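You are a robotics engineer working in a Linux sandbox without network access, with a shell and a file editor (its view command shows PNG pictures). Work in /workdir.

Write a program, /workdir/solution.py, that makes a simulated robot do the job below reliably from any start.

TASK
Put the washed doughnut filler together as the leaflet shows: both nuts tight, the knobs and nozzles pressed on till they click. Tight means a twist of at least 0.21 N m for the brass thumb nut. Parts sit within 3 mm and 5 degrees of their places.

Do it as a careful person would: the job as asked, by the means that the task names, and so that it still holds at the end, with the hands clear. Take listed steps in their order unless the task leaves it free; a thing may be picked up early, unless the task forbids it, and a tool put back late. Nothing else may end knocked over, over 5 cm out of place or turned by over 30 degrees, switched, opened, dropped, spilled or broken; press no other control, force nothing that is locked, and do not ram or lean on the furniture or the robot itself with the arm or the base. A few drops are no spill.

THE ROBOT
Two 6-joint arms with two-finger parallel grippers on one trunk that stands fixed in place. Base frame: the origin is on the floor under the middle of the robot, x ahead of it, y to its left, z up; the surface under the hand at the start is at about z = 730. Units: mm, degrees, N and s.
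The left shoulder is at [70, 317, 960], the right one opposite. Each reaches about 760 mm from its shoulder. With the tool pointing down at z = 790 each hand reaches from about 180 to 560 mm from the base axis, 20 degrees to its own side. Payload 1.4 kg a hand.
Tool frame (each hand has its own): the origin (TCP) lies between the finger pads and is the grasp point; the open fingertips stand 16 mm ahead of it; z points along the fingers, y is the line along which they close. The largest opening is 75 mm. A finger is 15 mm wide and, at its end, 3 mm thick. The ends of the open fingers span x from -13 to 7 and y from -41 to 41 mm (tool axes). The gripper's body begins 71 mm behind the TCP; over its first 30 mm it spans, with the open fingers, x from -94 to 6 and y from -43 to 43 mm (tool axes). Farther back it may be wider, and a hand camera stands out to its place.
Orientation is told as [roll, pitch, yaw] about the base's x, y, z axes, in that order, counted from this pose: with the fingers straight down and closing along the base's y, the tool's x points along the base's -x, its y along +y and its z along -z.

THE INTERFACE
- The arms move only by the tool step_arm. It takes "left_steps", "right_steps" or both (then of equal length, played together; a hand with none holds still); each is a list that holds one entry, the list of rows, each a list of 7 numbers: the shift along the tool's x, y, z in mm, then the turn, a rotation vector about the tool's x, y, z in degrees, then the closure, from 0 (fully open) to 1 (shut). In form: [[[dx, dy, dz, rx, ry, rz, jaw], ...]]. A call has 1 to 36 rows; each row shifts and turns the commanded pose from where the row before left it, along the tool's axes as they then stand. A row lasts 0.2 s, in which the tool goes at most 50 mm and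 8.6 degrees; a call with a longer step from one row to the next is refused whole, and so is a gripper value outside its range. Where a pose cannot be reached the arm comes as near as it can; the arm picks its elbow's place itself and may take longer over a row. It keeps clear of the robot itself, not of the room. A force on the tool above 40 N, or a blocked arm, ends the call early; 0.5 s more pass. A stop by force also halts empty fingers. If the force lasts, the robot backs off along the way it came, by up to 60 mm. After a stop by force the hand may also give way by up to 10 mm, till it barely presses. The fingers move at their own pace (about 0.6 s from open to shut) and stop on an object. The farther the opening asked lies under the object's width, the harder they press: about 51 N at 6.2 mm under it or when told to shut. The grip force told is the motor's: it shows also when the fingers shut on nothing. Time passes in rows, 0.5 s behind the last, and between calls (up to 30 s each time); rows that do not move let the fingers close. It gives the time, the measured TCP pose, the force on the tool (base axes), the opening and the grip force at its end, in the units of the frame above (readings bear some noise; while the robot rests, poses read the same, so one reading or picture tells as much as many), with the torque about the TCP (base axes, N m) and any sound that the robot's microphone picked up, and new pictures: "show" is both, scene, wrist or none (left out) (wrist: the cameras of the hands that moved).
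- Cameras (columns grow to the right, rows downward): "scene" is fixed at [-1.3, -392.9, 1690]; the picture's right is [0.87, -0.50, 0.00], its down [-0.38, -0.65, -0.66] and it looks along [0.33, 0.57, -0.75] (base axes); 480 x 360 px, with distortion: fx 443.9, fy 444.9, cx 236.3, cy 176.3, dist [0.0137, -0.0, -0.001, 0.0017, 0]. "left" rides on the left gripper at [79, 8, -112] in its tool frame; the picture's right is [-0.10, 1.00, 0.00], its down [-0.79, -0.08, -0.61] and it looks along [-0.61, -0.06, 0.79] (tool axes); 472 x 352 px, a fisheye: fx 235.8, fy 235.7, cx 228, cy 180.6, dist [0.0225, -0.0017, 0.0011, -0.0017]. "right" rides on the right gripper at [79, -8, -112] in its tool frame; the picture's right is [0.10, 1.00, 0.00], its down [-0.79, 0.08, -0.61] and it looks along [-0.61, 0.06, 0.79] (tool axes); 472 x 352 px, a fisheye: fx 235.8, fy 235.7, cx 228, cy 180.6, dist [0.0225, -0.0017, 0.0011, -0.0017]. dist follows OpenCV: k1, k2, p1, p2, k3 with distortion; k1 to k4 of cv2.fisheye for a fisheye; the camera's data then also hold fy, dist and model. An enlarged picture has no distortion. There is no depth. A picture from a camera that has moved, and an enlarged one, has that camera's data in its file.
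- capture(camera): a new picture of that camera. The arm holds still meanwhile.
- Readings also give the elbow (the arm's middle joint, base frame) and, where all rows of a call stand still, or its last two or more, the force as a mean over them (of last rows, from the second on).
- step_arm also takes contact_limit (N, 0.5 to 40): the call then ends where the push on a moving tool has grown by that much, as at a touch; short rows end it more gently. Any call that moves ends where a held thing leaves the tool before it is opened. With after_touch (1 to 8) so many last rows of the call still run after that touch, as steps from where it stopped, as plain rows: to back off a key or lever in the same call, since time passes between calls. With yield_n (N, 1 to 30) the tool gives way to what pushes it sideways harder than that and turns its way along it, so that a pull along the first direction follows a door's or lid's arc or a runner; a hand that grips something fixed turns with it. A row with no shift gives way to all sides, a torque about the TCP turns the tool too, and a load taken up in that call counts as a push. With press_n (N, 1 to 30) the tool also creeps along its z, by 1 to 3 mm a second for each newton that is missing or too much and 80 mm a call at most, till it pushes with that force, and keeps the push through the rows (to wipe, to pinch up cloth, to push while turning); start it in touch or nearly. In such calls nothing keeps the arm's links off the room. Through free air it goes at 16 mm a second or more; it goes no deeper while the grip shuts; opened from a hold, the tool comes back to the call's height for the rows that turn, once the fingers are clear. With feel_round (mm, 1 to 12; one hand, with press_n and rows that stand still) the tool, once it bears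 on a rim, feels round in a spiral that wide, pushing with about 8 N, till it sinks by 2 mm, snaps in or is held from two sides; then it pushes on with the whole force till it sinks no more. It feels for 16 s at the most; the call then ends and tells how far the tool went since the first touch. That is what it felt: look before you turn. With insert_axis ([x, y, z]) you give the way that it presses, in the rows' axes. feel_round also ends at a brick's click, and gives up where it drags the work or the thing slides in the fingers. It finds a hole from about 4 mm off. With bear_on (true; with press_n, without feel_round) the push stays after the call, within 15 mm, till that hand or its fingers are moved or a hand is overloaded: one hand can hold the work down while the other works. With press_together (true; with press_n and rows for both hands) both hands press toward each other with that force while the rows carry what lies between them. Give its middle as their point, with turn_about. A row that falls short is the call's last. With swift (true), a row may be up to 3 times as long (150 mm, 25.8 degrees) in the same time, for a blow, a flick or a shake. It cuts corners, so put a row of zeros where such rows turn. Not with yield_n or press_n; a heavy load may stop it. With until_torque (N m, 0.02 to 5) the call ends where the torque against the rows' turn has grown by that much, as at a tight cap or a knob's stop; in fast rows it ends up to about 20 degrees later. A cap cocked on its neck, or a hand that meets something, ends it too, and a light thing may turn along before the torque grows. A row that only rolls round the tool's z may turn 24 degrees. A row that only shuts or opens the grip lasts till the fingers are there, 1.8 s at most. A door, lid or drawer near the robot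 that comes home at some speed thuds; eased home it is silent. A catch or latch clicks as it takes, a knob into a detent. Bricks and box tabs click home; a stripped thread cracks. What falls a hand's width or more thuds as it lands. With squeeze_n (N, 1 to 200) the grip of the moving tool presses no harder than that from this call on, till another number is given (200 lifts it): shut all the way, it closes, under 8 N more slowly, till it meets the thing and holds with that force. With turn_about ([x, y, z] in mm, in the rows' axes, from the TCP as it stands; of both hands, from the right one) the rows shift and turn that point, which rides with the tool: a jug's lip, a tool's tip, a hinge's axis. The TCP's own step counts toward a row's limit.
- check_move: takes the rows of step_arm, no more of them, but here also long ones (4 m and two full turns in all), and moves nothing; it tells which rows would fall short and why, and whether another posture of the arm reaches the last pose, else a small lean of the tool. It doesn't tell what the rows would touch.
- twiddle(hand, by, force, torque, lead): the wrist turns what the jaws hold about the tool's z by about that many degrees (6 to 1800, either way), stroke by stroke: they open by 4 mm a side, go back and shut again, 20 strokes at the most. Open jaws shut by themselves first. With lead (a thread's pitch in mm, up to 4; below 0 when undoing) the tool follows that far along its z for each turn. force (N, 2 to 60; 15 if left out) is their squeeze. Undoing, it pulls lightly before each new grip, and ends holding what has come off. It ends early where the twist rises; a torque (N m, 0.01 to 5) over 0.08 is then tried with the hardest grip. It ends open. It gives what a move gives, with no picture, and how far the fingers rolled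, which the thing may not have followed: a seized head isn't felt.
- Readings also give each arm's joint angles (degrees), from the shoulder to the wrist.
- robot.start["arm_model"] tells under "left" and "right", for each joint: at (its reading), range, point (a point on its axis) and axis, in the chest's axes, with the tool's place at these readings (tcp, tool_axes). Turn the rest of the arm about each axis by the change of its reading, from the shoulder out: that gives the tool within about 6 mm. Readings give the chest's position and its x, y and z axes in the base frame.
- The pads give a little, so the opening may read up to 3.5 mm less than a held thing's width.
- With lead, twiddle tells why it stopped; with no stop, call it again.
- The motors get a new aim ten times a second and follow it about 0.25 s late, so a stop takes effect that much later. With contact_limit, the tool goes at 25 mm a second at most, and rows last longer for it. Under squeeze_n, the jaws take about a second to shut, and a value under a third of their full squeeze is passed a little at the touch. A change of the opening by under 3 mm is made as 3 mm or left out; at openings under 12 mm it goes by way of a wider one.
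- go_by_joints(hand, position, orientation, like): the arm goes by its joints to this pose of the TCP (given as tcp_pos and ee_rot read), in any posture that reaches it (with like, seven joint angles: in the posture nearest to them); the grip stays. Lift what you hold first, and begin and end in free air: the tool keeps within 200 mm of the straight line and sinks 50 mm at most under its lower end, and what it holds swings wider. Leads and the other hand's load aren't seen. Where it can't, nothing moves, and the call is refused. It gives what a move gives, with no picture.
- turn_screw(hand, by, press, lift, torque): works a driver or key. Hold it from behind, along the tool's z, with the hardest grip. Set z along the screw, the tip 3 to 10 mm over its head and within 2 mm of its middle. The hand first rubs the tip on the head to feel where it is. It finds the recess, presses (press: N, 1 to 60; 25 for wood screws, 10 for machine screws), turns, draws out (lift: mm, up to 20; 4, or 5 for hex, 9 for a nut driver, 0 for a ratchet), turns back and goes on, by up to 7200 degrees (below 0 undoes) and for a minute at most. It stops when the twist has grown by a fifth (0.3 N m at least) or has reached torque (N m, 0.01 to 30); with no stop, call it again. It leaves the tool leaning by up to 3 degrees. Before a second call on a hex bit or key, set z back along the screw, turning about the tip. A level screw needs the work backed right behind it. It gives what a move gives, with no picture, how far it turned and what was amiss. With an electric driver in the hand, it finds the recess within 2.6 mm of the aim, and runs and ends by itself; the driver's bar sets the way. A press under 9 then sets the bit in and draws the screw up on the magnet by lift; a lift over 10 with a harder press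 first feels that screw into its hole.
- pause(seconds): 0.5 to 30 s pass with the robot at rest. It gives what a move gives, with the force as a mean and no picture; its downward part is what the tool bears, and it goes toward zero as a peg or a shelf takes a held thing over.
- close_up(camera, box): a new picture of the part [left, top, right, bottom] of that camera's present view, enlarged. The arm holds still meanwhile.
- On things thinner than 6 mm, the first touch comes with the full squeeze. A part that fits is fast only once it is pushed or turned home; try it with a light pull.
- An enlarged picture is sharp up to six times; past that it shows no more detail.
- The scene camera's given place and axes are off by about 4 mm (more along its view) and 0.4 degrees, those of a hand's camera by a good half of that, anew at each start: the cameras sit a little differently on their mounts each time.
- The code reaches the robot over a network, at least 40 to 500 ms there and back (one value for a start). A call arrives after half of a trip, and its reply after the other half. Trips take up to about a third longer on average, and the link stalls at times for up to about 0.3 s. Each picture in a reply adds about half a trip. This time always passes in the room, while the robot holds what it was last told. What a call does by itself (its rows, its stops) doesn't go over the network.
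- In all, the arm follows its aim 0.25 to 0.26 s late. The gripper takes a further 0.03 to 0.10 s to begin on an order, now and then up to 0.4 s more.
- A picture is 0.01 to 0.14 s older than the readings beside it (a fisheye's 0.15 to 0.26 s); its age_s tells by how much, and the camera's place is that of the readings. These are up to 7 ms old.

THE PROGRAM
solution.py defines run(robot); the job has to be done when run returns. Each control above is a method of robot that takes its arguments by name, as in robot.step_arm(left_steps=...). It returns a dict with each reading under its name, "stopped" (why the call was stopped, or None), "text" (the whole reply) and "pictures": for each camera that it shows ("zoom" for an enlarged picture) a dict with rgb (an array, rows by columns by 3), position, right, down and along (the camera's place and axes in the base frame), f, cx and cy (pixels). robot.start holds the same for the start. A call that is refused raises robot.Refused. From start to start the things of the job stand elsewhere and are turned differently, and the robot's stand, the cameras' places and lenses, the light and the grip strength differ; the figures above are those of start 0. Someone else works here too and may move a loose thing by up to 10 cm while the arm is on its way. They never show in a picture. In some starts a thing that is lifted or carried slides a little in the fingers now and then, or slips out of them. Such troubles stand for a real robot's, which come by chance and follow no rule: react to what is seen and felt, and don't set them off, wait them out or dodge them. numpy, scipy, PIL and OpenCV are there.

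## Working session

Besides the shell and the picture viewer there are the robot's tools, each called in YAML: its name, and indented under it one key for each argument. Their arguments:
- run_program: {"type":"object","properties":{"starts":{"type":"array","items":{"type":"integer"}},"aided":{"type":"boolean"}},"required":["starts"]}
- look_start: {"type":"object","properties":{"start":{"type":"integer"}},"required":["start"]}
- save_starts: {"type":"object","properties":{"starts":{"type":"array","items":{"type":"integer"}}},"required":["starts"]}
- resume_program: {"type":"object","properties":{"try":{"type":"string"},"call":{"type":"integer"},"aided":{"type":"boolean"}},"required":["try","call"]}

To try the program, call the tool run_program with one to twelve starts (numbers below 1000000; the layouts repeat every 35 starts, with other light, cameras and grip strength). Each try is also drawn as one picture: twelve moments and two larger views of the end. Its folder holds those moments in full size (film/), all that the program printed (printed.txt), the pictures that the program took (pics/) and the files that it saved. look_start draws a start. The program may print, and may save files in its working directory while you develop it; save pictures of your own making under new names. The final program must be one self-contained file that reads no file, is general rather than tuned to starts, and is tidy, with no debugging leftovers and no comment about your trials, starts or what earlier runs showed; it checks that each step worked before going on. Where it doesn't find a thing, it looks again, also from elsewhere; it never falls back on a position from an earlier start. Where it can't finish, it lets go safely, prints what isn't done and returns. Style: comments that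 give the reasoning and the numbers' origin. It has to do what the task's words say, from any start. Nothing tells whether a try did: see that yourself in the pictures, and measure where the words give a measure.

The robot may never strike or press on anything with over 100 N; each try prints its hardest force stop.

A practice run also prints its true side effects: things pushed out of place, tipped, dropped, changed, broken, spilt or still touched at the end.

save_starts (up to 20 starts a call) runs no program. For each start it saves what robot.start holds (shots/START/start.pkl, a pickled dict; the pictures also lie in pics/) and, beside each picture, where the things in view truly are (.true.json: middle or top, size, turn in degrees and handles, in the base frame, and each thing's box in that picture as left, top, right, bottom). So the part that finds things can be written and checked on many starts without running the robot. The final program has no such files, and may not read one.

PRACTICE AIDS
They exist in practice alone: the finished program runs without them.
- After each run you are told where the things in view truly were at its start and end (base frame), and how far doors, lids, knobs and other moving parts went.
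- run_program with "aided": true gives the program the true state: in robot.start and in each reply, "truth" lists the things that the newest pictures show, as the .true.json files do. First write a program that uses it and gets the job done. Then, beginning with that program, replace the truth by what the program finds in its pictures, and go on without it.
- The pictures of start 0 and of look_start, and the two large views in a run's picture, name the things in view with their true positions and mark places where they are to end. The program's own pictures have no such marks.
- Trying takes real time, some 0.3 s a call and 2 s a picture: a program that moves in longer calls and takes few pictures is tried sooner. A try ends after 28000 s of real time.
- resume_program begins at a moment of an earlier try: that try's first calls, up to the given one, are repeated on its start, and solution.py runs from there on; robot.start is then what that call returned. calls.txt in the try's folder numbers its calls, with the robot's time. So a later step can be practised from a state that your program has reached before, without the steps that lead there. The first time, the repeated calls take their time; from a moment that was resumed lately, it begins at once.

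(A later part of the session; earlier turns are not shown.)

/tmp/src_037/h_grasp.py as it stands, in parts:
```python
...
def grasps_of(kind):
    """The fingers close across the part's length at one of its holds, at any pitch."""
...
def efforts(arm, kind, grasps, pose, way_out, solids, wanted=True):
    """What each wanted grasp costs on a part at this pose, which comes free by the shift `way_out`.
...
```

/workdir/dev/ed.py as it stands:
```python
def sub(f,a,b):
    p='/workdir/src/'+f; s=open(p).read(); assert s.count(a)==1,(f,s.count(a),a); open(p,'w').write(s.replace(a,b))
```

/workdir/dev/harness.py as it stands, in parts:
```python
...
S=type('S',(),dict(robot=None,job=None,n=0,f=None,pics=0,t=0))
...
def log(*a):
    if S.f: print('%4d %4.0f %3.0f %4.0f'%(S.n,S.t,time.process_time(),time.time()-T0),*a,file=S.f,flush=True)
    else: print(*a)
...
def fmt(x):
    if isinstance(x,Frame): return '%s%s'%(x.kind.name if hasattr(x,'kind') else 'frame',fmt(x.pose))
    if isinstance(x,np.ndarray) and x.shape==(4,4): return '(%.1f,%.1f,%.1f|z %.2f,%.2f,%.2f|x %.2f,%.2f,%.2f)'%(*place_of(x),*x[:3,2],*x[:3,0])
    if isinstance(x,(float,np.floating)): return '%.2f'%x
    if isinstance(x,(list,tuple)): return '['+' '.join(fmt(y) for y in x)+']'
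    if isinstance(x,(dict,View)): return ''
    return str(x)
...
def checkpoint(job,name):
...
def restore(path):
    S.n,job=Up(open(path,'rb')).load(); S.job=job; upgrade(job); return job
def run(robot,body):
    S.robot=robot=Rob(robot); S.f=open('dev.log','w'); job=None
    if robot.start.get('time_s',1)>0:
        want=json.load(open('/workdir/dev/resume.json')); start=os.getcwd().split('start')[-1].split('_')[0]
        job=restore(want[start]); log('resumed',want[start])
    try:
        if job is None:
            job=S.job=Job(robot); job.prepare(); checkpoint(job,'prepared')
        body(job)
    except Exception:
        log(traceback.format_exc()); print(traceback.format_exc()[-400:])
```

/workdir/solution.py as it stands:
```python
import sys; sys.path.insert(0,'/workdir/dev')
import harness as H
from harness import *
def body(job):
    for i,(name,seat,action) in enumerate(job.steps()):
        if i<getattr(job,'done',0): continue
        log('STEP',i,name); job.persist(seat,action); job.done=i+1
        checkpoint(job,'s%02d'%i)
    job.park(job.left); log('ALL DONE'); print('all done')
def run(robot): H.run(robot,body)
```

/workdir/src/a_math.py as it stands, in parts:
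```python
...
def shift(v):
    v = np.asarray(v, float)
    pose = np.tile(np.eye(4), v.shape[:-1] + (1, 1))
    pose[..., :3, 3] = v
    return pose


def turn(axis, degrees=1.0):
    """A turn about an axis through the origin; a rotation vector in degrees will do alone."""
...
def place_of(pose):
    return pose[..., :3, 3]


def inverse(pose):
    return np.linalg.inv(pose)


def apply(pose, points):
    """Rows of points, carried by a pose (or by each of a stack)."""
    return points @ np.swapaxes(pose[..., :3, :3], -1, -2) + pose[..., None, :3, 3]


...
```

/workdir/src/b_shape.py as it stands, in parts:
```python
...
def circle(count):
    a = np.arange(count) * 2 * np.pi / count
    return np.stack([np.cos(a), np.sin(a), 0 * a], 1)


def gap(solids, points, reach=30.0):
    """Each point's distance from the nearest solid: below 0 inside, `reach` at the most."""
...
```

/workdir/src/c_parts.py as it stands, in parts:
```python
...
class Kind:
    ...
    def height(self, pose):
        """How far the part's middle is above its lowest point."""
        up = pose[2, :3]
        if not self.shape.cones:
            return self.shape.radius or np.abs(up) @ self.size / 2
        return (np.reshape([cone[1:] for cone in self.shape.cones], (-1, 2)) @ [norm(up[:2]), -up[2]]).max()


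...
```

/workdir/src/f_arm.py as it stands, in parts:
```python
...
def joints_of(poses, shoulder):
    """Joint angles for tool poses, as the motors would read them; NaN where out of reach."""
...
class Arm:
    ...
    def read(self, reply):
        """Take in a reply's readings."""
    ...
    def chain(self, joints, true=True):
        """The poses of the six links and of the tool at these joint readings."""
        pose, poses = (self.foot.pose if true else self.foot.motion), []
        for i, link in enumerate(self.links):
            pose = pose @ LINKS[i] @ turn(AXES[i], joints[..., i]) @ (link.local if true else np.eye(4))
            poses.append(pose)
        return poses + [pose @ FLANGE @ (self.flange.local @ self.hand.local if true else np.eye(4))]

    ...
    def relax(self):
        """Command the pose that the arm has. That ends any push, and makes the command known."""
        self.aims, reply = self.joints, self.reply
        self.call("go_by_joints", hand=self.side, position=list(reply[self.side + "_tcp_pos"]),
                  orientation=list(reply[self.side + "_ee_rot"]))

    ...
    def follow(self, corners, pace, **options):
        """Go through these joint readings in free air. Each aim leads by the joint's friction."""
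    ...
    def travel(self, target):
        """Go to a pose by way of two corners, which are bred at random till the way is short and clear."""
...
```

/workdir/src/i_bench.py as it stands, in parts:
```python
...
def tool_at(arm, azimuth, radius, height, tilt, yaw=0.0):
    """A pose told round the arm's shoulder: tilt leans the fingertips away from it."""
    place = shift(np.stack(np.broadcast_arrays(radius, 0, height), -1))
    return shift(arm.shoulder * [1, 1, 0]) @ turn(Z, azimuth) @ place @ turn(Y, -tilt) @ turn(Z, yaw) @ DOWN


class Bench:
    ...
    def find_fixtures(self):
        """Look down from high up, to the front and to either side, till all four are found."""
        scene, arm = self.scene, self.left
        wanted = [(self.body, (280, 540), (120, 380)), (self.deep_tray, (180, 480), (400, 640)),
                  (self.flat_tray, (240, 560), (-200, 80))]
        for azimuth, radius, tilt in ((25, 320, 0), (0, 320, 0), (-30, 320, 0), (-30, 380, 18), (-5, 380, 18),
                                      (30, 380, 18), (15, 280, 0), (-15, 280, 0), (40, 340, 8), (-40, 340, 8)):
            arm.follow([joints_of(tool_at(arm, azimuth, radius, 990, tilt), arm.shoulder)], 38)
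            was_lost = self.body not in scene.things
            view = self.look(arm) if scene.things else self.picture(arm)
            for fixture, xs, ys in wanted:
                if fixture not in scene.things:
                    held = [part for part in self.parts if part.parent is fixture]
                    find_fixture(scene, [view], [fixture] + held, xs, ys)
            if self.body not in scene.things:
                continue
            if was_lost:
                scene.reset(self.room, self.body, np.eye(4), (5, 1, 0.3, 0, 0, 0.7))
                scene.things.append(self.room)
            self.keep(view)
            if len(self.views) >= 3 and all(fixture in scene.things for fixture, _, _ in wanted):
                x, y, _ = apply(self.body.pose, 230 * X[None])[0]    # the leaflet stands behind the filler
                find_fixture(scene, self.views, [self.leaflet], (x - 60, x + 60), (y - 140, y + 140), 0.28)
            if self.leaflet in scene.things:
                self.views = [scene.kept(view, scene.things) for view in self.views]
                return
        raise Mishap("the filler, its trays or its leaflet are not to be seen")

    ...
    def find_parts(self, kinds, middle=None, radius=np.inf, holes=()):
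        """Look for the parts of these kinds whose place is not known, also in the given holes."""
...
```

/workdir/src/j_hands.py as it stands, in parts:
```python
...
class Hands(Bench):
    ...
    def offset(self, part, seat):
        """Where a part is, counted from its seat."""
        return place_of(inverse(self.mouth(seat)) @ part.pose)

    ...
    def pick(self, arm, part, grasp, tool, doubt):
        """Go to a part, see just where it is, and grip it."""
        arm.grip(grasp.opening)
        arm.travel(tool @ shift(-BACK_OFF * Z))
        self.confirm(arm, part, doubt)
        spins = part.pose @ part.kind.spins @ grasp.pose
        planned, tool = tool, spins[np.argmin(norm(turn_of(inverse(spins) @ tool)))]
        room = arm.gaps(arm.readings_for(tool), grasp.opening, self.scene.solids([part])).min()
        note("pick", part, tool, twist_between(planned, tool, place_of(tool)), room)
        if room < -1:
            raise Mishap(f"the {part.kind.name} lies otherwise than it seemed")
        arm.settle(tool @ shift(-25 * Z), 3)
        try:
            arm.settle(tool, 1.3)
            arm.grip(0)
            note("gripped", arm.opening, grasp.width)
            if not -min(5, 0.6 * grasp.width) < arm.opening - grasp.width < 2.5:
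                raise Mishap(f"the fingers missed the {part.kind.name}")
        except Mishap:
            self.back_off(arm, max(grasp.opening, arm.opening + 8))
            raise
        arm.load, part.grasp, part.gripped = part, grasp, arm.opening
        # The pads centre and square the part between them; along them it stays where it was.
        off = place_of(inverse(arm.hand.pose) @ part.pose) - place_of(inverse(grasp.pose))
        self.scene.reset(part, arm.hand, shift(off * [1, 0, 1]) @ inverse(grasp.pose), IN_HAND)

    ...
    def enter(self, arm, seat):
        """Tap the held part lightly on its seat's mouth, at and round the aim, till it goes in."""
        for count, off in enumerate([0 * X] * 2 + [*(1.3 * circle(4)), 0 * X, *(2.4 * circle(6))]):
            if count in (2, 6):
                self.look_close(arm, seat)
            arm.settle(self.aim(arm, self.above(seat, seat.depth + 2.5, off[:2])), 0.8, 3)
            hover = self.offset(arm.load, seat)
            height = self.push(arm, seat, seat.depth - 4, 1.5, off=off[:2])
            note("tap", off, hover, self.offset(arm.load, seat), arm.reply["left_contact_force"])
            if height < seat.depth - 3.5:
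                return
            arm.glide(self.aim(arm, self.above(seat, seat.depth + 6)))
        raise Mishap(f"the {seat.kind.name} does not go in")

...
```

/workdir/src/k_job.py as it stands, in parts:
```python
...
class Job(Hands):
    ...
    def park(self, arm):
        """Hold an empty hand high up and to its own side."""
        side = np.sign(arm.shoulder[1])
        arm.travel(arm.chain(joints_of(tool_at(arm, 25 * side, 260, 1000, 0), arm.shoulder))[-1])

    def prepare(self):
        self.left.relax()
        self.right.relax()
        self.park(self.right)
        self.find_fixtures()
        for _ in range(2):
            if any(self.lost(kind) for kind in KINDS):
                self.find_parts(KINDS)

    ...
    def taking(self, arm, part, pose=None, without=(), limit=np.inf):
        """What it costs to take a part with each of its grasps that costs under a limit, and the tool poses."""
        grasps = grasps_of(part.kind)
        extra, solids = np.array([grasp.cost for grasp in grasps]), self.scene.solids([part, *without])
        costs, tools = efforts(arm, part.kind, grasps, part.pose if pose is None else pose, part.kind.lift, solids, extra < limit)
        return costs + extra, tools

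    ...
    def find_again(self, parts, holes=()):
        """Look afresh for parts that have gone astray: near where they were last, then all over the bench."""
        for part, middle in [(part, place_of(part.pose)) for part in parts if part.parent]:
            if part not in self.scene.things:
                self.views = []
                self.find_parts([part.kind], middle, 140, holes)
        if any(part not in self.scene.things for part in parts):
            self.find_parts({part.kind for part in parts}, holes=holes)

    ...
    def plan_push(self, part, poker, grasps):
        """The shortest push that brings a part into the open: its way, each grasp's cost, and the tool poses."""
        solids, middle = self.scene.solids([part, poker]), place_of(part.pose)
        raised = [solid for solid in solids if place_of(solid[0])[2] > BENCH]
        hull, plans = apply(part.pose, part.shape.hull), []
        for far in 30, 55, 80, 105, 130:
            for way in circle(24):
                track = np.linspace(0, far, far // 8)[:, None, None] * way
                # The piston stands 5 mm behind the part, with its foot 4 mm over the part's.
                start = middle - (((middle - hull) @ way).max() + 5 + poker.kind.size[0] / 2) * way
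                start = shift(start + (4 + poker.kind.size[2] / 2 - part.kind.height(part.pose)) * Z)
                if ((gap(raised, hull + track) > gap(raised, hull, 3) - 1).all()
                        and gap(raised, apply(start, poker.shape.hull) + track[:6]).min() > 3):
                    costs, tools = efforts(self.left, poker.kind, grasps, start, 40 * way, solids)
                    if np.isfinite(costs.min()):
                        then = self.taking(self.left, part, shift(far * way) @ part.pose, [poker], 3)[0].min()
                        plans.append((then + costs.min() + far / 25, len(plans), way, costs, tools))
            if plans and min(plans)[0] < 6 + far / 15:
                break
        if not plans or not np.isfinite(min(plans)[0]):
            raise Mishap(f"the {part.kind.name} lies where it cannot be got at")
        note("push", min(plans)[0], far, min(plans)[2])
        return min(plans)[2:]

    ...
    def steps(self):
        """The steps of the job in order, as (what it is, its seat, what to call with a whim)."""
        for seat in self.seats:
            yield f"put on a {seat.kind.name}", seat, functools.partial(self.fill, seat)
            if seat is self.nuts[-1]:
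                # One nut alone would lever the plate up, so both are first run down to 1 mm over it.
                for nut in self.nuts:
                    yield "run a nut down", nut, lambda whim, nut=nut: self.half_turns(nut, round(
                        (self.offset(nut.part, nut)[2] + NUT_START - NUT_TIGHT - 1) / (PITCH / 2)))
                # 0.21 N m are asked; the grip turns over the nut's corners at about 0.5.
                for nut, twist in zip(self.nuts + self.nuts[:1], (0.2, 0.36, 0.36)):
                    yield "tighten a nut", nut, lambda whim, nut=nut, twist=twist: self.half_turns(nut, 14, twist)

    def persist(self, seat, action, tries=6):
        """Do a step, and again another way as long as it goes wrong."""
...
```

```bash
cd /workdir; cat src/e_scene.py; cat src/c_parts.py; grep -h MISHAP runs/03[5-7]_start*/dev.log | cut -c20-100 | sort | uniq -c | sort -rn | head -20
```

```text
# ---------------------------------------------------------------------------------------------
# What is where. The arms' links, the cameras and all things form a tree of frames whose small
# errors are the state of one Kalman filter; each picture corrects them by the edges it shows.
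# ---------------------------------------------------------------------------------------------
class Frame:
    """A pose within a parent: a known motion (a joint, say), then a part that is estimated."""

    def __init__(self, parent, local, slot=None, shape=None):
        self.parent, self.local, self.slot, self.shape = parent, local, slot, shape
        self.motion = np.eye(4)
        self.pivot = place_of(local).copy()

    @property
    def base(self):
        return self.parent.pose @ self.motion if self.parent else self.motion

    @property
    def pose(self):
        return self.base @ self.local


class Scene:
    SIZE = 6 * 52

    def __init__(self):
        self.frames = []
        self.cov = np.zeros((self.SIZE, self.SIZE))
        self.things = []     # the frames that fill space
        self.anchor = self.add(None, np.eye(4), [0] * 6, BODY)    # bolted down: all else is told from it

    def add(self, parent, local, doubt, shape=None):
        start = 6 * len(self.frames)
        self.frames.append(Frame(parent, local, slice(start, start + 6), shape))
        self.reset(self.frames[-1], parent, local, doubt)
        return self.frames[-1]

    def reset(self, frame, parent, local, doubt, pivot=None):
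        """Start a frame afresh; doubt is along and about the parent's axes, in mm and degrees."""
        frame.parent, frame.local = parent, local
        frame.pivot = place_of(local).copy() if pivot is None else pivot
        self.cov[frame.slot] = self.cov[:, frame.slot] = 0
        self.loosen(frame, doubt)

    def set_down(self, frame, pose, doubt):
        self.reset(frame, self.anchor, inverse(self.anchor.pose) @ pose, doubt)

    def lose(self, part):
        """Stop counting on a part. Its frame stays where it was last, as a hint for the search."""
        self.set_down(part, part.pose, [0] * 6)
        self.things.remove(part)

    def loosen(self, frame, doubt):
        self.cov[frame.slot, frame.slot] += np.diag(np.square(doubt))

    def fade(self, frame, share, doubt):
        """Keep only a share of what is known of an error that is `doubt` in size."""
        frame.local = between(np.eye(4), frame.local, share)
        self.cov[frame.slot] *= share
        self.cov[:, frame.slot] *= share
        self.loosen(frame, np.multiply(doubt, np.sqrt(1 - share ** 2)))

    def save(self):
        return self.cov.copy(), [(f, f.parent, f.local, f.pivot) for f in self.frames]

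    def restore(self, state):
        self.cov = state[0].copy()
        for frame, parent, local, pivot in state[1]:
            frame.parent, frame.local, frame.pivot = parent, local, pivot

    def solids(self, without=()):
        return [s for thing in self.things if thing not in without for s in thing.shape.solids_at(thing.pose)]

    def lever(self, frame, about):
        """The matrix that turns the state into this frame's twist about a point."""
        matrix = np.zeros((6, self.SIZE))
        while frame:
            if frame.slot:
                base = frame.base
                axes, arm = base[:3, :3], about - apply(base, frame.pivot[None])[0]
                block = matrix[:, frame.slot]
                block[:3, :3] = block[3:, 3:] = axes
                block[:3, 3:] = np.radians(np.cross(axes.T, arm).T)
            frame = frame.parent
        return matrix

    def samples(self, view, things, solids):
        """For each thing, which of its edge samples the view should show."""
        points = [thing.shape.outline(thing.pose, view.eye)[0] for thing in things]
        joined = np.concatenate(points)
        seen = view.shows(joined)
        seen[seen] = in_sight(solids, joined[seen], view.eye)
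        return np.split(seen, np.cumsum([len(p) for p in points])[:-1])

    def first_guess(self, things, view):
        """The state that explains the sideways shift at which the things' edges match best."""
        masks = self.samples(view, things, self.solids())
        points, tangents = (np.concatenate(a)[np.concatenate(masks)][::3]
                            for a in zip(*[thing.shape.outline(thing.pose, view.eye) for thing in things]))
        if len(points) < 20:
            return np.zeros(self.SIZE)
        about = points.mean(0)
        across = np.linalg.svd(unit(about - view.eye)[None])[2][1:]
        row = across @ (self.lever(things[np.argmax([m.sum() for m in masks])], about) - self.lever(view.camera, about))[:3]
        cov = row @ self.cov @ row.T + 0.3 * np.eye(2)
        shifts = lattice(*[np.linspace(-4, 4, 21)] * 2)
        shifts = shifts[norm(shifts) <= 4] @ np.linalg.cholesky(cov).T
        votes = view.votes(points, tangents, shifts @ across, 2)[0]
        return self.cov @ row.T @ np.linalg.solve(cov, shifts[np.argmax(votes)])

    def fit(self, things, views, rounds=5, widest=10.0, guess=None):
        """Correct the state by the things' edges. Gives each thing's (matched, expected) samples.

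        The search for an edge is as wide as the filter's doubt at first, and narrows each round.
        """
        start = np.array([frame.local for frame in self.frames])
        pivots = np.array([frame.pivot for frame in self.frames])

        def move_to(state):
            for frame, local in zip(self.frames, nudge(start, state.reshape(-1, 6)[:len(start)], pivots)):
                frame.local = local
            for view in views:
                view.pose = view.camera.pose
            return state

        offset = move_to(np.zeros(self.SIZE) if guess is None else guess)
        others = self.solids(things)
        for count in range(rounds):
            tally = {thing: np.zeros(2) for thing in things}
            if count % 3 == 0:
                solids = others + [s for thing in things for s in thing.shape.solids_at(thing.pose)]
                seen = [self.samples(view, things, solids) for view in views]
            rows, misses = [np.zeros((1, self.SIZE))], [np.zeros(1)]
            for view, masks in zip(views, seen):
                for thing, mask in zip(things, masks):
                    if mask.sum() >= 4:
                        width = max(0, 1 - count / (rounds - 2))
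                        row, miss, matched = self.measure(view, thing, mask, widest, width)
                        rows.append(row)
                        misses.append(miss)
                        tally[thing] += matched
            rows, misses = np.concatenate(rows), np.concatenate(misses)
            spread = self.cov @ rows.T
            gain = np.linalg.solve(rows @ spread + np.eye(len(rows)), spread.T).T
            offset = move_to(gain @ (misses + rows @ offset))
        self.cov -= gain @ spread.T
        self.cov = (self.cov + self.cov.T) / 2
        return tally

    def measure(self, view, thing, mask, widest, width):
        """One thing's edges in one view, boiled down to six equations of unit variance."""
        points, tangents = (a[mask] for a in thing.shape.outline(thing.pose, view.eye))
        lines = view.lines(points, tangents)
        moved = view.project(points[:, None] + 0.1 * np.eye(3)) - lines[0][:, None]
        per_mm = (moved * lines[2][:, None]).sum(2) / 0.1
        about = points.mean(0)
        jacobian = np.hstack([per_mm, np.radians(np.cross(points - about, per_mm))])
        lever = self.lever(thing, about) - self.lever(view.camera, about)
        spread = np.sqrt(((jacobian @ (lever @ self.cov @ lever.T)) * jacobian).sum(1).clip(0))
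        # In the end an edge may be off by a pixel, or by the 0.4 mm that the shapes are true to.
        least = np.hypot(1.0, 0.4 * norm(per_mm))
        doubt = least * np.maximum(1, np.minimum(1.3 * spread, widest) / least) ** width
        miss, weight = view.edges_near(lines, doubt)
        scale = 0.6 * np.sqrt(weight) / doubt    # neighbouring samples share their errors
        packed = np.linalg.qr(np.column_stack([jacobian, miss]) * scale[:, None], mode="r")[:6]
        fresh = view.fresh[view.cell(lines[0])]
        return packed[:, :6] @ lever, packed[:, 6], (weight @ fresh, fresh.sum())

    def kept(self, view, things):
        outlines = [(*(a[mask] for a in thing.shape.outline(thing.pose, view.eye)), thing.shape.step)
                    for thing, mask in zip(things, self.samples(view, things, self.solids()))]
        return view.kept(Frame(self.anchor, inverse(self.anchor.pose) @ view.pose), outlines)


# ---------------------------------------------------------------------------------------------
# The kit. Sizes are the parts' own, in mm, measured in pictures; where they lie is looked up.
# The body's and the trays' origins lie on the bench, x pointing away from the robot.
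# ---------------------------------------------------------------------------------------------
BENCH = 730.0
ROW = (0.0, 55.0, -55.0)     # seats, spigots, holes and pockets all come at this pitch
STUDS = (102.0, -102.0)
CRADLES = ((-93.3, 74), (-93.3, 129), (41.7, 129))
# Colours as shares of red, green and blue, with the bench as white.
GREY, RED, BRASS, BLUE = (0.33, 0.33, 0.34), (0.68, 0.16, 0.16), (0.53, 0.39, 0.08), (0.15, 0.32, 0.53)


def body_shape():
    shape = Shape()
    shape.box((-32.8, 32.8), (-120.3, 120.3), (32, 75), [75], True)    # valve block
    shape.line((-32.8, -120, 32), (-32.8, 120, 32))
    shape.box((-38.5, 121), (-130, 130), (0, 6.3), [6.3])              # foot
    shape.box((-26, 106), (-100, 100), (6, 32))                        # red plinth
    shape.box((30, 116), (-76, 76), (30, 110))                         # hopper
    shape.box((55, 119), (-82.7, 82.7), (100, 135.5), [135.5])
    for y in ROW:   # a barrel's seat, and the spigot in front of it
        shape.ring((0, y, 75), 19.2)
        shape.lathe([(11, 32.8, 11, 37), (5, 37, 5, 51)], [(11, 37), (3.7, 52.6)],
                    shift((0, y, 50.6)) @ turn(Y, -90))
    for y in STUDS:
        shape.lathe([(3.3, 75, 3.3, 136), (4, 136, 4, 151)], [(3.4, 152)], shift(y * Y))
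    return shape


def deep_tray_shape():
    shape = Shape(7)
    shape.box((-85.2, 205.3), (-87.5, 87.5), (0, 20), [0.8, 20])
    for y in ROW:
        shape.ring((-60, y, 20), 6.9)
        shape.ring((75, y, 20), 20)
    return shape


def flat_tray_shape():
    shape = Shape(7)
    shape.box((-140, 140.5), (-86.2, 154.6), (0, 11.7), [0.8, 11.7])
    for x in (-30, 30):   # rails under the plate and the bar
        shape.box((x - 4, x + 4), (-85, 28), (11, 24))
    for x, y in CRADLES:   # a rib under each nozzle's tube
        shape.box((x - 18, x - 12), (y - 8, y + 8), (11, 16))
    return shape


def leaflet_shape():
    """The leaflet on its stand, leaning back by 30 degrees: its outline and printed grid."""
    shape, lean = Shape(12), turn(Y, 30)
    shape.box((0, 20), (-214, 214), (0, 306), frame=lean)
    lines = [((-213, z), (213, z)) for z in (3, 100, 188, 276, 305)]
    lines += [((y, low), (y, 276)) for y, low in ((213, 3), (101.5, 12), (0, 100), (-101.5, 100), (-213, 3))]
    for ends in lines:
        shape.line(*apply(lean, np.array([(0, y, z) for y, z in ends])))
    return shape


def room_shape():
    """What stands round the body, which is bolted to the bench: bench, walls, the other kit."""
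    shape = Shape(12)
    shape.box((-500, 500), (-1100, 560), (-300, 0))    # the hand is not to go under its level either
    shape.line((-225, -450, 0), (-225, 520, 0))
    shape.box((-800, 500), (525, 600), (-40, 800))
    shape.box((480, 530), (-1100, 560), (-40, 800))
    shape.box((-180, 400), (-1000, -465), (0, 25))
    shape.box((-150, 400), (-1000, -480), (0, 90))
    return shape


def stand_shape():
    """The robot's own stand, in the base frame: as large as check_move takes it to be."""
    shape = Shape()
    shape.box((-150, 167), (-440, 440), (763, 860))
    shape.lathe([(35, 860, 35, 1700)])
    for y in (300, -300):
        shape.lathe([(50, 860, 50, 930), (70, 930, 70, 1030)], frame=shift((60, y, 0)))
    return shape


# The loose parts have their origin in their middle and their z upward as they are put on.
def ball_shape():
    shape = Shape()
    shape.radius = 9.5
    shape.lathe([(6.5, -6.5, 6.5, 6.5)])
    shape.cones = []
    return shape


def barrel_shape():
    """The wall mirrors the bench and hardly shows, so most samples go to the rim and the hole."""
    shape = Shape(5, 6)
    shape.lathe([(18, -30, 18, 30)])
    for r, z, count, face in (17.9, 29.4, 24, 0), (14.3, 29.6, 40, 1), (17.9, -29.4, 24, 0), (5.5, -30, 20, -1):
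        shape.ring(z * Z, r, count=count, face=face)
    return shape


def nut_shape():
    shape = Shape(3)
    shape.lathe([(14.4, -3, 14.4, 8), (8, -8, 8, -3)], [(14.4, 8), (14.4, -3), (7.5, -8)])
    for side in 1, -1:
        shape.ring(8 * side * Z, 4.4, face=side)
    return shape


def piston_shape():
    shape = Shape(4)
    shape.lathe([(13.5, -59.5, 13.5, 36), (3.7, 36, 3.7, 58)], [(13.5, 36), (2.6, 59.5), (13.5, -58.5)])
    return shape


def knob_shape():
    shape = Shape(3)
    shape.lathe([(10.8, -12.5, 10.8, 2), (11.8, 2, 11.8, 9), (12, 9, 8, 12.5)], [(10.8, -11.2), (11.8, 9)])
    return shape


def nozzle_shape():
    shape = Shape(4)
    shape.lathe([(11, -35, 11, -13), (11, -13, 3.9, -5.2), (3.9, -5.2, 3.9, 27), (3.9, 27, 2.7, 35)],
                [(11, -34.7), (11, -19.2), (2.7, 35), (1.9, 35)])
    return shape


def slab_shape(width, length, holes):
    shape = Shape()
    shape.box((-width / 2, width / 2), (-length / 2, length / 2), (-6, 6), [-5.7, 5.7])
    for y, r in holes:
        shape.ring((0, y, 6), r, face=1)
    return shape


class Kind:
    """A sort of part: shape, colour, the poses that look the same, and the ways it can rest."""

    def __init__(self, name, shape, colour, size, weight, holds, is_round=True, lying=90):
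        self.name, self.shape, self.colour, self.size = name, shape, np.array(colour), np.array(size, float)
        self.weight, self.is_round = weight, is_round     # in N
        self.holds = holds     # where along its length it may be gripped, its width there, and a cost
        # How far it is lifted straight up: out of a holder, or just off the bench.
        self.lift = (10 if name in ("ball", "barrel", "nut") else 25) * Z
        self.spins = turn(Z, np.arange(0, 360, 15 if is_round else 180))
        if shape.radius:
            self.spins = (self.spins[:, None] @ turn(Y, [-50, -45, -40, -35, -30, -20, -10, 0, 10, 20, 30, 35, 40, 45, 50])).reshape(-1, 4, 4)
        self.rests = [np.eye(4)] if shape.radius else [np.eye(4), turn(X, 180), turn(Y, lying)]

    def height(self, pose):
        """How far the part's middle is above its lowest point."""
        up = pose[2, :3]
        if not self.shape.cones:
            return self.shape.radius or np.abs(up) @ self.size / 2
        return (np.reshape([cone[1:] for cone in self.shape.cones], (-1, 2)) @ [norm(up[:2]), -up[2]]).max()


BODY, LEAFLET, ROOM, STAND = body_shape(), leaflet_shape(), room_shape(), stand_shape()
DEEP_TRAY, FLAT_TRAY = deep_tray_shape(), flat_tray_shape()
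BALL = Kind("ball", ball_shape(), RED, (19, 19, 19), 0, [(0, 19, 0)])
BARREL = Kind("barrel", barrel_shape(), GREY, (36, 36, 60), 1.8, [(16, 36, 0), (0, 36, 0.3), (-16, 36, 3)])
NUT = Kind("nut", nut_shape(), BRASS, (28, 28, 16), 0.6, [(2.5, 28, 0), (5, 28, 3), (0, 28, 3)])
PISTON = Kind("piston", piston_shape(), GREY, (27, 27, 119), 0.7, [(24, 27, 0), (0, 27, 1)])
KNOB = Kind("knob", knob_shape(), GREY, (24, 24, 25), 0.1, [(3, 24, 0)])
NOZZLE = Kind("nozzle", nozzle_shape(), GREY, (22, 22, 70), 0.1,
              [(-22, 22, 0), (4, 7.8, 0.5), (24, 7.8, 1), (27, 7.8, 1.2), (30, 7.8, 2)],
              lying=99.8)    # on the bench it rests on its cup and its tip
PLATE = Kind("plate", slab_shape(50, 236, [(y, 14.4) for y in ROW] + [(y, 4.8) for y in STUDS]),
             GREY, (50, 236, 12), 2.5, [(0, 50, 0), (12, 50, 1), (-12, 50, 1)], False)
BAR = Kind("bar", slab_shape(26, 150, [(y, 4.8) for y in ROW]),
           RED, (26, 150, 12), 0.6, [(y, 26, abs(y) / 25) for y in (0, 14, -14, 52, -52)], False)
KINDS = [BALL, NUT, BAR, PLATE, PISTON, NOZZLE, KNOB, BARREL]    # the easiest to see come first

# What each tray is made to hold, and where.
DEEP_TRAY_HOLDS = ([(KNOB, shift((0, y, 32.5))) for y in ROW]
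                   + [(PISTON, shift((165, y, 65.5))) for y in ROW])
FLAT_TRAY_HOLDS = ([(PLATE, shift((0, 0, 30)) @ turn(Z, 90)), (BAR, shift((0, -68, 30)) @ turn(Z, 90))]
                   + [(NOZZLE, shift((x, y, 20.3)) @ turn(Y, -90)) for x, y in CRADLES])


     12 MISHAP no ball can be taken as it lies
      5 MISHAP the knob is not where it was
      4 MISHAP the piston lies where it cannot be got at
      4 MISHAP the piston is not where it was
      4 MISHAP the knob has not clicked
      4 MISHAP the barrel is not where it was
      3 MISHAP the knob lies where it cannot be got at
      1 MISHAP the piston slipped out of the fingers
      1 MISHAP the piston does not go in
      1 MISHAP the barrel does not sit right
      1 MISHAP the barrel does not go in
      1 MISHAP the arm fell short
      1 MISHAP stopped in row 7 (left hand): the arm was blocked; the commanded pose is n
```

```bash
cd /workdir; python - <<'E'
import sys; sys.path.insert(0,'dev')
from ed import sub
sub('k_job.py','''    def prepare(self):
        self.left.relax()
        self.right.relax()
        self.park(self.right)
        self.find_fixtures()
''','''    def prepare(self, whim):
        """Find the filler, its trays and its parts. A part that is missed is looked for again in its turn."""
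        self.left.relax()
        self.right.relax()
        self.park(self.right)
        if self.leaflet not in self.scene.things:
            self.find_fixtures()
''')
sub('k_job.py','''        for seat in self.seats:
            yield f"put on''','''        yield "find the parts", None, self.prepare
        for seat in self.seats:
            yield f"put on''')
sub('i_bench.py','''            arm.follow([joints_of(tool_at(arm, azimuth, radius, 990, tilt), arm.shoulder)], 38)
''','''            arm.travel(arm.chain(joints_of(tool_at(arm, azimuth, radius, 990, tilt), arm.shoulder))[-1])
''')
s=open('src/k_job.py').read().rstrip('\n')
s+='''

    def withdraw(self):
        """Put down whatever is held, and take the hands out of the way."""
        for arm in self.left, self.right:
            with contextlib.suppress(Mishap):
                self.persist(None, lambda whim: self.park(arm), 3)


def run(robot):
    job = Job(robot)
    steps = list(job.steps())
    try:
        while steps:
            job.persist(*steps[0][1:])
            steps.pop(0)
        print("The filler is put together.")
    except Mishap as mishap:
        print(f"Stopped because {mishap}. Not done: " + "; ".join(step[0] for step in steps))
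    finally:
        job.withdraw()
'''
open('src/k_job.py','w').write(s)
sub('k_job.py','''                self.find_parts([part.kind], middle, 140, holes)
''','''                self.find_parts([part.kind], middle, 140, holes)
''')
E
sed -n 1,30p src/a_math.py; ls runs | tail -40 | tr '\n' ' '; ls runs/*/ck_prepared.pkl | tr '\n' ' '
```

```text
import contextlib
import copy
import functools
import itertools

import cv2
import numpy as np
from scipy.spatial.transform import Rotation

# ---------------------------------------------------------------------------------------------
# Poses are 4 x 4 matrices, in mm; every helper also takes stacks of them.
# ---------------------------------------------------------------------------------------------
X, Y, Z = np.eye(3)


def norm(v):
    return np.linalg.norm(v, axis=-1)


def unit(v):
    v = np.asarray(v, float)
    return v / (norm(v)[..., None] + 1e-12)


def shift(v):
    v = np.asarray(v, float)
    pose = np.tile(np.eye(4), v.shape[:-1] + (1, 1))
    pose[..., :3, 3] = v
    return pose

018_start4 019_start4 020_start4 021_start4 022_start4 023_start4 024_start4 025_start4 026_start4 027_start4 028_start4 029_start4 030_start4 031_start4 032_start4 033_start4 034_start2 034_start3 034_start6 034_start9 035_start2 035_start3 036_start0 036_start1 036_start10 036_start11 036_start12 036_start13 036_start16 036_start5 036_start6 036_start7 036_start8 036_start9 037_start14 037_start15 037_start17 037_start18 037_start19 037_start4 runs/012_start0/ck_prepared.pkl runs/017_start4/ck_prepared.pkl runs/035_start2/ck_prepared.pkl runs/035_start3/ck_prepared.pkl runs/036_start10/ck_prepared.pkl runs/036_start11/ck_prepared.pkl runs/036_start12/ck_prepared.pkl runs/036_start13/ck_prepared.pkl runs/036_start16/ck_prepared.pkl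 runs/036_start5/ck_prepared.pkl runs/036_start6/ck_prepared.pkl runs/036_start7/ck_prepared.pkl runs/036_start8/ck_prepared.pkl runs/037_start14/ck_prepared.pkl runs/037_start15/ck_prepared.pkl runs/037_start17/ck_prepared.pkl runs/037_start18/ck_prepared.pkl runs/037_start19/ck_prepared.pkl 
```

```bash
cd /workdir; python - <<'E'
import sys; sys.path.insert(0,'dev')
from ed import sub
sub('j_hands.py','''        planned, tool = tool, spins[''','''        planned = tool  # dev
        tool = spins[''')
sub('j_hands.py','''            hover = self.offset(arm.load, seat)
''','''            hover = self.offset(arm.load, seat)  # dev
''')
s=open('dev/harness.py').read()
s=s.replace('''            job=S.job=Job(robot); job.prepare(); checkpoint(job,'prepared')
''','''            job=S.job=Job(robot); job.persist(None,job.prepare); checkpoint(job,'prepared')
''')
open('dev/harness.py','w').write(s)
E
cat > tmp/sol_dev.py <<'E'
import sys; sys.path.insert(0,'/workdir/dev')
import harness as H
from harness import *
def body(job):
    try:
        for i,(name,seat,action) in enumerate(list(job.steps())[1:]):
            if i<getattr(job,'done',0): continue
            log('STEP',i,name); job.persist(seat,action); job.done=i+1
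            checkpoint(job,'s%02d'%i)
        log('ALL DONE'); print('all done')
    finally:
        job.withdraw()
def run(robot): H.run(robot,body)
E
cat > dev/build.py <<'E'
"""Joins src/*.py into the single-file program, leaving out the development notes."""
import glob,re,ast,sys
out=[]
for f in sorted(glob.glob('/workdir/src/*.py')):
    lines=[l for l in open(f).read().rstrip('\n').split('\n') if not re.match(r'\s*note\(',l) and not l.endswith('# dev')]
    out.append('\n'.join(lines))
text='\n\n\n'.join(out)+'\n'
tree=ast.parse(text)
for fn in ast.walk(tree):
    if isinstance(fn,ast.FunctionDef):
        names=[n for n in ast.walk(fn) if isinstance(n,ast.Name)]
        unused={n.id for n in names if isinstance(n.ctx,ast.Store)}-{n.id for n in names if isinstance(n.ctx,ast.Load)}-{'_'}
        if unused: print('unused in',fn.name,unused)
words=re.findall(r'\w+',text)
for n in ast.walk(tree):
    if isinstance(n,(ast.FunctionDef,ast.ClassDef)) and words.count(n.name)<2 and not n.name.startswith('__'): print('never used',n.name)
open(sys.argv[1] if len(sys.argv)>1 else '/workdir/solution.py','w').write(text)
print(len(text.split('\n')),'lines; over 120:',sum(len(l)>120 for l in text.split('\n')))
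E
python dev/build.py tmp/built.py; cp tmp/sol_dev.py solution.py; timeout 560 python dev/dry.py '03[56]_start[2356]'
```

```text
2105 lines; over 120: 21
035_start2 x406  bal:2 2 [room ]!!the ball lies where it cannot [137.  83.  10.] bar:0 1 9>2 pla:0 nut:0 3 pis:3 3 3 bar:3 kno:0 0 0 noz:2 6>2 6>3 | gen 0.2 max 2 len 511 36s
035_start3 x478  bal:2 2 [room 2piston]4>[room 1piston]4>6 bar:0 1 1 pla:0 nut:9>2 10r>3 pis:3 3 4 bar:6 kno:0 0 0 noz:2 2 3 | gen 0.1 max 2 len 526 29s
036_start5 x414  bal:2 2 2 bar:7>2 12>4 11>2 pla:0 nut:0 3 pis:3 3 3 bar:3 kno:0 0 0 noz:2 6>2 6>2 | gen 0.2 max 5 len 569 45s
036_start6 x424  bal:2 2 5 bar:0 10>3 11>2 pla:0 nut:0 !!none pis:3 3 3 bar:8 kno:0 0 0 noz:2 2 2 | gen 0.2 max 3 len 591 26s
```

```bash
cd /workdir; cat > tmp/t14.py <<'E'
import sys; sys.path.insert(0,'/workdir/dev')
import harness as H
from harness import *
job=restore('/workdir/runs/035_start2/ck_prepared.pkl')
B=inverse(job.body.pose)
print(fmt(job.body.pose),'leaflet',fmt(B@job.leaflet.pose),'deep',fmt(B@job.deep_tray.pose),'flat',fmt(B@job.flat_tray.pose))
for p in job.parts: print(p.kind.name,np.round(place_of(B@p.pose)),end='; ')
part=[p for p in job.parts if p.kind is BALL and place_of(B@p.pose)[0]>120][0]
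poker=[p for p in job.parts if p.kind is PISTON][0]
grasps=grasps_of(PISTON); self=job
solids, middle = self.scene.solids([part, poker]), place_of(part.pose)
raised = [solid for solid in solids if place_of(solid[0])[2] > BENCH]
hull = apply(part.pose, part.shape.hull)
print()
for far in 30,80,130:
  for i,way in enumerate(circle(24)):
    track = np.linspace(0, far, far // 8)[:, None, None] * way
    start = middle - (((middle - hull) @ way).max() + 5 + poker.kind.size[0] / 2) * way
    start = shift(start + (4 + poker.kind.size[2] / 2 - part.kind.height(part.pose)) * Z)
    a=(gap(raised, hull + track) > gap(raised, hull, 3) - 1).all(); b=gap(raised, apply(start, poker.shape.hull) + track[:6]).min()
    c=t=None
    if a and b>-3:
        c=efforts(self.left, poker.kind, grasps, start, 40 * way, solids)[0].min()
        t=self.taking(self.left, part, shift(far * way) @ part.pose, [poker], 3)[0].min()
    if a: print(far,i*15,a,round(b,1),c,t)
E
python tmp/t14.py; ls runs/035_start2/ runs/035_start2/film | head -30
```

```text
(405.8,268.8,730.0|z 0.00,0.00,1.00|x 1.00,-0.02,-0.00) leaflet (201.9,-42.9,0.0|z -0.00,-0.00,1.00|x 0.99,-0.15,0.00) deep (-93.8,250.2,0.3|z 0.00,-0.00,1.00|x 1.00,-0.02,-0.00) flat (-27.8,-332.5,-0.3|z -0.00,-0.00,1.00|x 0.98,-0.19,0.00)
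ball [-10. 376.  10.]; ball [156. 177.  10.]; ball [137.  83.  10.]; nut [ -98. -121.    8.]; nut [  38. -170.    7.]; barrel [-123.  146.   30.]; barrel [-134.    6.   30.]; barrel [179. 278.  30.]; knob [-94. 250.  33.]; knob [-93. 305.  33.]; knob [-95. 195.  33.]; piston [ 71. 246.  65.]; piston [ 72. 302.  66.]; piston [ 70. 191.  65.]; plate [ -27. -332.   30.]; bar [ -41. -399.   29.]; nozzle [-105. -242.   20.]; nozzle [ -95. -188.   20.]; nozzle [  38. -214.   21.]; 
30 0 True 7.6 0.18092213764227505 0.7852262891147959
30 15 True 9.0 0.18092213764227505 1.378747899105972
30 30 True 11.7 0.18092213764227505 0.7759948321443648
30 45 True 15.6 0.18092213764227505 0.7629687851488871
30 60 True 20.6 0.18092213764227505 0.7626255759752647
30 75 True 23.6 0.18092213764227505 0.7626092209390262
30 90 True 28.8 0.18092213764227505 0.7636059434544957
30 105 True 30.0 0.1118782346671948 0.7642204565392869
30 120 True 29.8 0.18092213764227505 0.7016014708210794
30 135 True 29.0 0.18092213764227505 0.5921736033192586
30 150 True 28.0 0.18092213764227505 1.155519207913813
30 165 True 27.5 0.18092213764227505 1.089056730567182
30 180 True 27.6 0.18092213764227505 1.4152324303496848
30 195 True 27.6 0.18092213764227505 0.5975092708919716
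30 210 True 28.2 0.18092213764227505 0.5985341011847821
30 225 True 29.2 0.18092213764227505 0.5926953051017814
30 240 True 30.0 0.18092213764227505 0.5996707521502201
30 255 True 30.0 0.18092213764227505 0.5746423556280057
30 270 True 30.0 0.18092213764227505 0.7419908728476605
30 285 True 25.3 0.18092213764227505 0.7720271201849283
30 300 True 19.4 0.18092213764227505 0.6966908412222166
30 315 True 14.3 0.15660238297407722 0.7757549517191522
30 330 True 10.7 0.18092213764227505 0.7684944295924565
30 345 True 8.5 0.18092213764227505 0.7671960274180458
80 0 True 7.6 0.18092213764227505 inf
80 15 True 9.0 0.18092213764227505 1.8491499120682238
80 30 True 11.7 0.18092213764227505 1.181978747212765
80 45 True 15.6 0.18092213764227505 1.710462889484098
80 60 True 20.6 0.18092213764227505 7.446770500104176
80 90 True 28.8 0.18092213764227505 inf
80 105 True 26.8 0.1118782346671948 0.8831210814923105
80 255 True 27.6 0.18092213764227505 inf
80 270 True 30.0 0.18092213764227505 4.096127394031302
80 285 True 25.3 0.18092213764227505 1.1168625960082215
80 300 True 19.4 0.18092213764227505 0.7766136985939778
80 315 True 14.3 0.15660238297407722 1.1568541093040985
130 0 True 7.6 0.18092213764227505 inf
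130 15 True 9.0 0.18092213764227505 inf
130 30 True 11.7 0.18092213764227505 1.5590487250543625
130 45 True 15.6 0.18092213764227505 1.7666702361146593
130 60 True 20.6 0.18092213764227505 inf
130 270 True 30.0 0.18092213764227505 inf
130 285 True 25.3 0.18092213764227505 0.9448098634364416
runs/035_start2/:
calls.txt
ck_prepared.json
ck_prepared.pkl
ck_s00.json
ck_s00.pkl
ck_s01.json
ck_s01.pkl
dev.log
film
film.png
log.pkl
ov
pics
printed.txt
solution.py

runs/035_start2/film:
00_0s.png
01_12s.png
02_29s.png
03_57s.png
04_69s.png
05_84s.png
06_101s.png
07_127s.png
08_146s.png
09_172s.png
10_192s.png
11_214s.png
```

```bash
cd /workdir; sed -i 's/place_of(B@p.pose)\[0\]>120\]\[0\]/place_of(B@p.pose)[0]>120][1]/; s/if a: print/if a or far==30: print/' tmp/t14.py; python tmp/t14.py | tail -n +3
```

```text
30 0 True -7.1 None None
30 15 True -10.1 None None
30 30 True -9.3 None None
30 45 True -9.5 None None
30 60 True -4.2 None None
30 75 True -2.1 inf inf
30 90 True 2.8 3.687808491926084 inf
30 105 False 1.4 None None
30 120 False 0.2 None None
30 135 False -0.7 None None
30 150 False -1.7 None None
30 165 False -2.0 None None
30 180 False -2.0 None None
30 195 False -2.0 None None
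30 210 False -1.6 None None
30 225 False -0.6 None None
30 240 False 0.3 None None
30 255 True 1.6 0.4760220626465742 inf
30 270 True 2.4 0.19728309623919113 inf
30 285 True -2.0 0.31934483743396586 inf
30 300 True -2.0 0.4575561361421365 inf
30 315 True -2.0 inf inf
30 330 True -3.8 None None
30 345 True -6.2 None None
80 15 True -10.1 None None
80 30 True -9.3 None None
80 45 True -9.5 None None
80 60 True -4.2 None None
80 75 True -2.1 inf 0.746196663489998
80 90 True 2.5 3.687808491926084 0.5739697343885353
80 270 True 2.4 0.19728309623919113 inf
80 285 True -2.0 0.31934483743396586 inf
80 300 True -2.0 0.4575561361421365 1.7668724407603023
80 315 True -2.0 inf 2.1475802996371276
80 330 True -3.8 None None
130 45 True -9.5 None None
130 60 True -4.2 None None
130 90 True 2.5 3.687808491926084 0.6168650053005384
130 270 True 2.4 0.19728309623919113 inf
130 285 True -2.0 0.31934483743396586 1.11630773007259
```

View /workdir/runs/035_start2/film/00_0s.png

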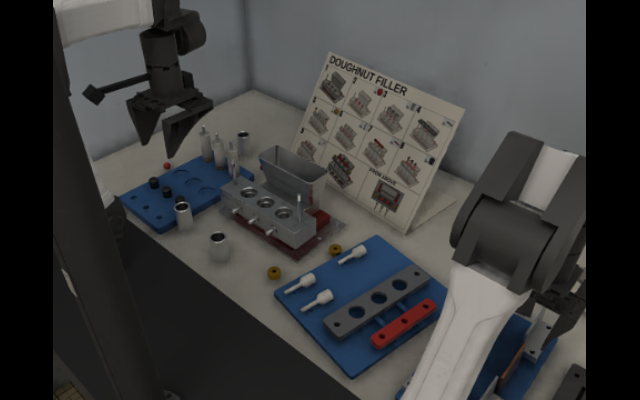

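```bash
cd /workdir; python - <<'E'
import sys; sys.path.insert(0,'dev')
from ed import sub
sub('k_job.py','''                if ((gap(raised, hull + track) > gap(raised, hull, 3) - 1).all()
                        and gap(raised, apply(start, poker.shape.hull) + track[:6]).min() > 3):
                    costs, tools = efforts(self.left, poker.kind, grasps, start, 40 * way, solids)
''','''                room = gap(raised, apply(start, poker.shape.hull) + track[:6], 5).min()
                if room > 0.5 and (gap(raised, hull + track) > gap(raised, hull, 3) - 1).all():
                    costs, tools = efforts(self.left, poker.kind, grasps, start, 40 * way, solids)
''')
sub('k_job.py','''plans.append((then + costs.min() + far / 25, len(plans), way, costs, tools))''','''plans.append((then + costs.min() + far / 25 + 5 - room, len(plans), way, costs, tools))''')
E
grep -n "^def gap" -A16 src/b_shape.py; timeout 560 python dev/dry.py '035_start2'; timeout 500 python dev/dry.py '036_start1[16]'
```

```text
104:def gap(solids, points, reach=30.0):
105-    """Each point's distance from the nearest solid: below 0 inside, `reach` at the most."""
106-    flat = points.reshape(-1, 3)
107-    x, y, z = np.ascontiguousarray(flat.T, np.float32)
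108-    spans = [(c.min() - reach, c.max() + reach) for c in (x, y, z)]
109-    result = np.full(len(flat), float(reach))
110-    for frame, half, is_round in solids:
111-        middle, size = place_of(frame), np.abs(frame[:3, :3]) @ half
112-        if any(m + s < low or m - s > high for m, s, (low, high) in zip(middle, size, spans)):
113-            continue
114-        low, high = np.float32(middle - size - reach), np.float32(middle + size + reach)
115-        near = np.flatnonzero((z < high[2]) & (z > low[2]) & (x < high[0]) & (x > low[0])
116-                              & (y < high[1]) & (y > low[1]))
117-        local = np.abs((flat[near] - middle) @ frame[:3, :3])
118-        over = local - half
119-        if is_round:
120-            over = np.stack([norm(local[:, :2]) - half[0], over[:, 2]], 1)
035_start2 x406  bal:2 2 [room ][push 55][push 55][push 30]2 bar:0 1 9>2 pla:0 nut:0 3 pis:3 3 3 bar:3 kno:0 0 0 noz:2 6>2 6>3 | gen 0.3 max 3 len 540 38s
036_start11 x428  bal:2 2 2 bar:0 0 [room ]!!the barrel lies where it canno[181. -41.  28.] pla:0 nut:1 [room ][push 30][push 30]2 pis:3 3 3 bar:4 kno:0 0 0 noz:2 6>2 6>2 | gen 0.2 max 2 len 482 36s
036_start16 x424  bal:2 2 2 bar:0 1 10>2 pla:0 nut:3 !!none pis:3 3 3 bar:3 kno:0 0 0 noz:2 2 2 | gen 0.2 max 3 len 544 17s
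```

```bash
cd /workdir; sed -i "s/035_start2/036_start11/; s/^part=.*/part=[p for p in job.parts if p.kind is BARREL and place_of(B@p.pose)[0]>170][0]; print(fmt(B@part.pose))/; s/if a or far==30/if a and b>-3/" tmp/t14.py; python tmp/t14.py
```

```text
(428.2,237.7,729.7|z -0.00,0.00,1.00|x 1.00,0.02,0.00) leaflet (243.8,41.2,0.2|z 0.00,-0.00,1.00|x 1.00,-0.10,-0.00) deep (-63.2,257.1,0.5|z 0.00,-0.00,1.00|x 1.00,-0.05,-0.00) flat (-50.3,-318.3,0.4|z 0.00,-0.00,1.00|x 1.00,0.08,-0.00)
ball [-125. -116.   10.]; ball [189. 260.   9.]; ball [-197.  188.   10.]; nut [ 139. -261.    7.]; nut [178. -65.   8.]; barrel [181. -41.  28.]; barrel [-161.  370.   29.]; barrel [-139.  104.   31.]; knob [-63. 257.  33.]; knob [-61. 312.  33.]; knob [-66. 202.  33.]; piston [102. 249.  66.]; piston [104. 304.  66.]; piston [ 99. 194.  66.]; plate [ -50. -319.   30.]; bar [ -45. -386.   30.]; nozzle [-149. -252.   21.]; nozzle [-153. -197.   21.]; nozzle [ -19. -186.   21.]; (181.1,-41.4,28.3|z 0.84,-0.09,0.53|x 0.53,-0.01,-0.85)

30 30 True -1.1 inf inf
30 45 True -1.3 3.192092026373707 inf
30 60 True -1.3 0.514120533274386 inf
30 75 True -1.3 0.533338235029484 inf
30 90 True -1.3 0.538220717252636 inf
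30 105 True -1.3 0.9072214863990398 inf
30 120 True -1.3 0.7431607695410533 inf
30 135 True -1.1 0.7418809538448744 inf
80 75 True -1.3 0.533338235029484 1.497143812838163
80 90 True -1.3 0.538220717252636 3.573499162729381
80 105 True -1.3 0.9072214863990398 inf
130 75 True -1.3 0.533338235029484 0.5236713692847437
130 90 True -1.3 0.538220717252636 0.5901774978473184
130 105 True -1.3 0.9072214863990398 3.847510306131826
```

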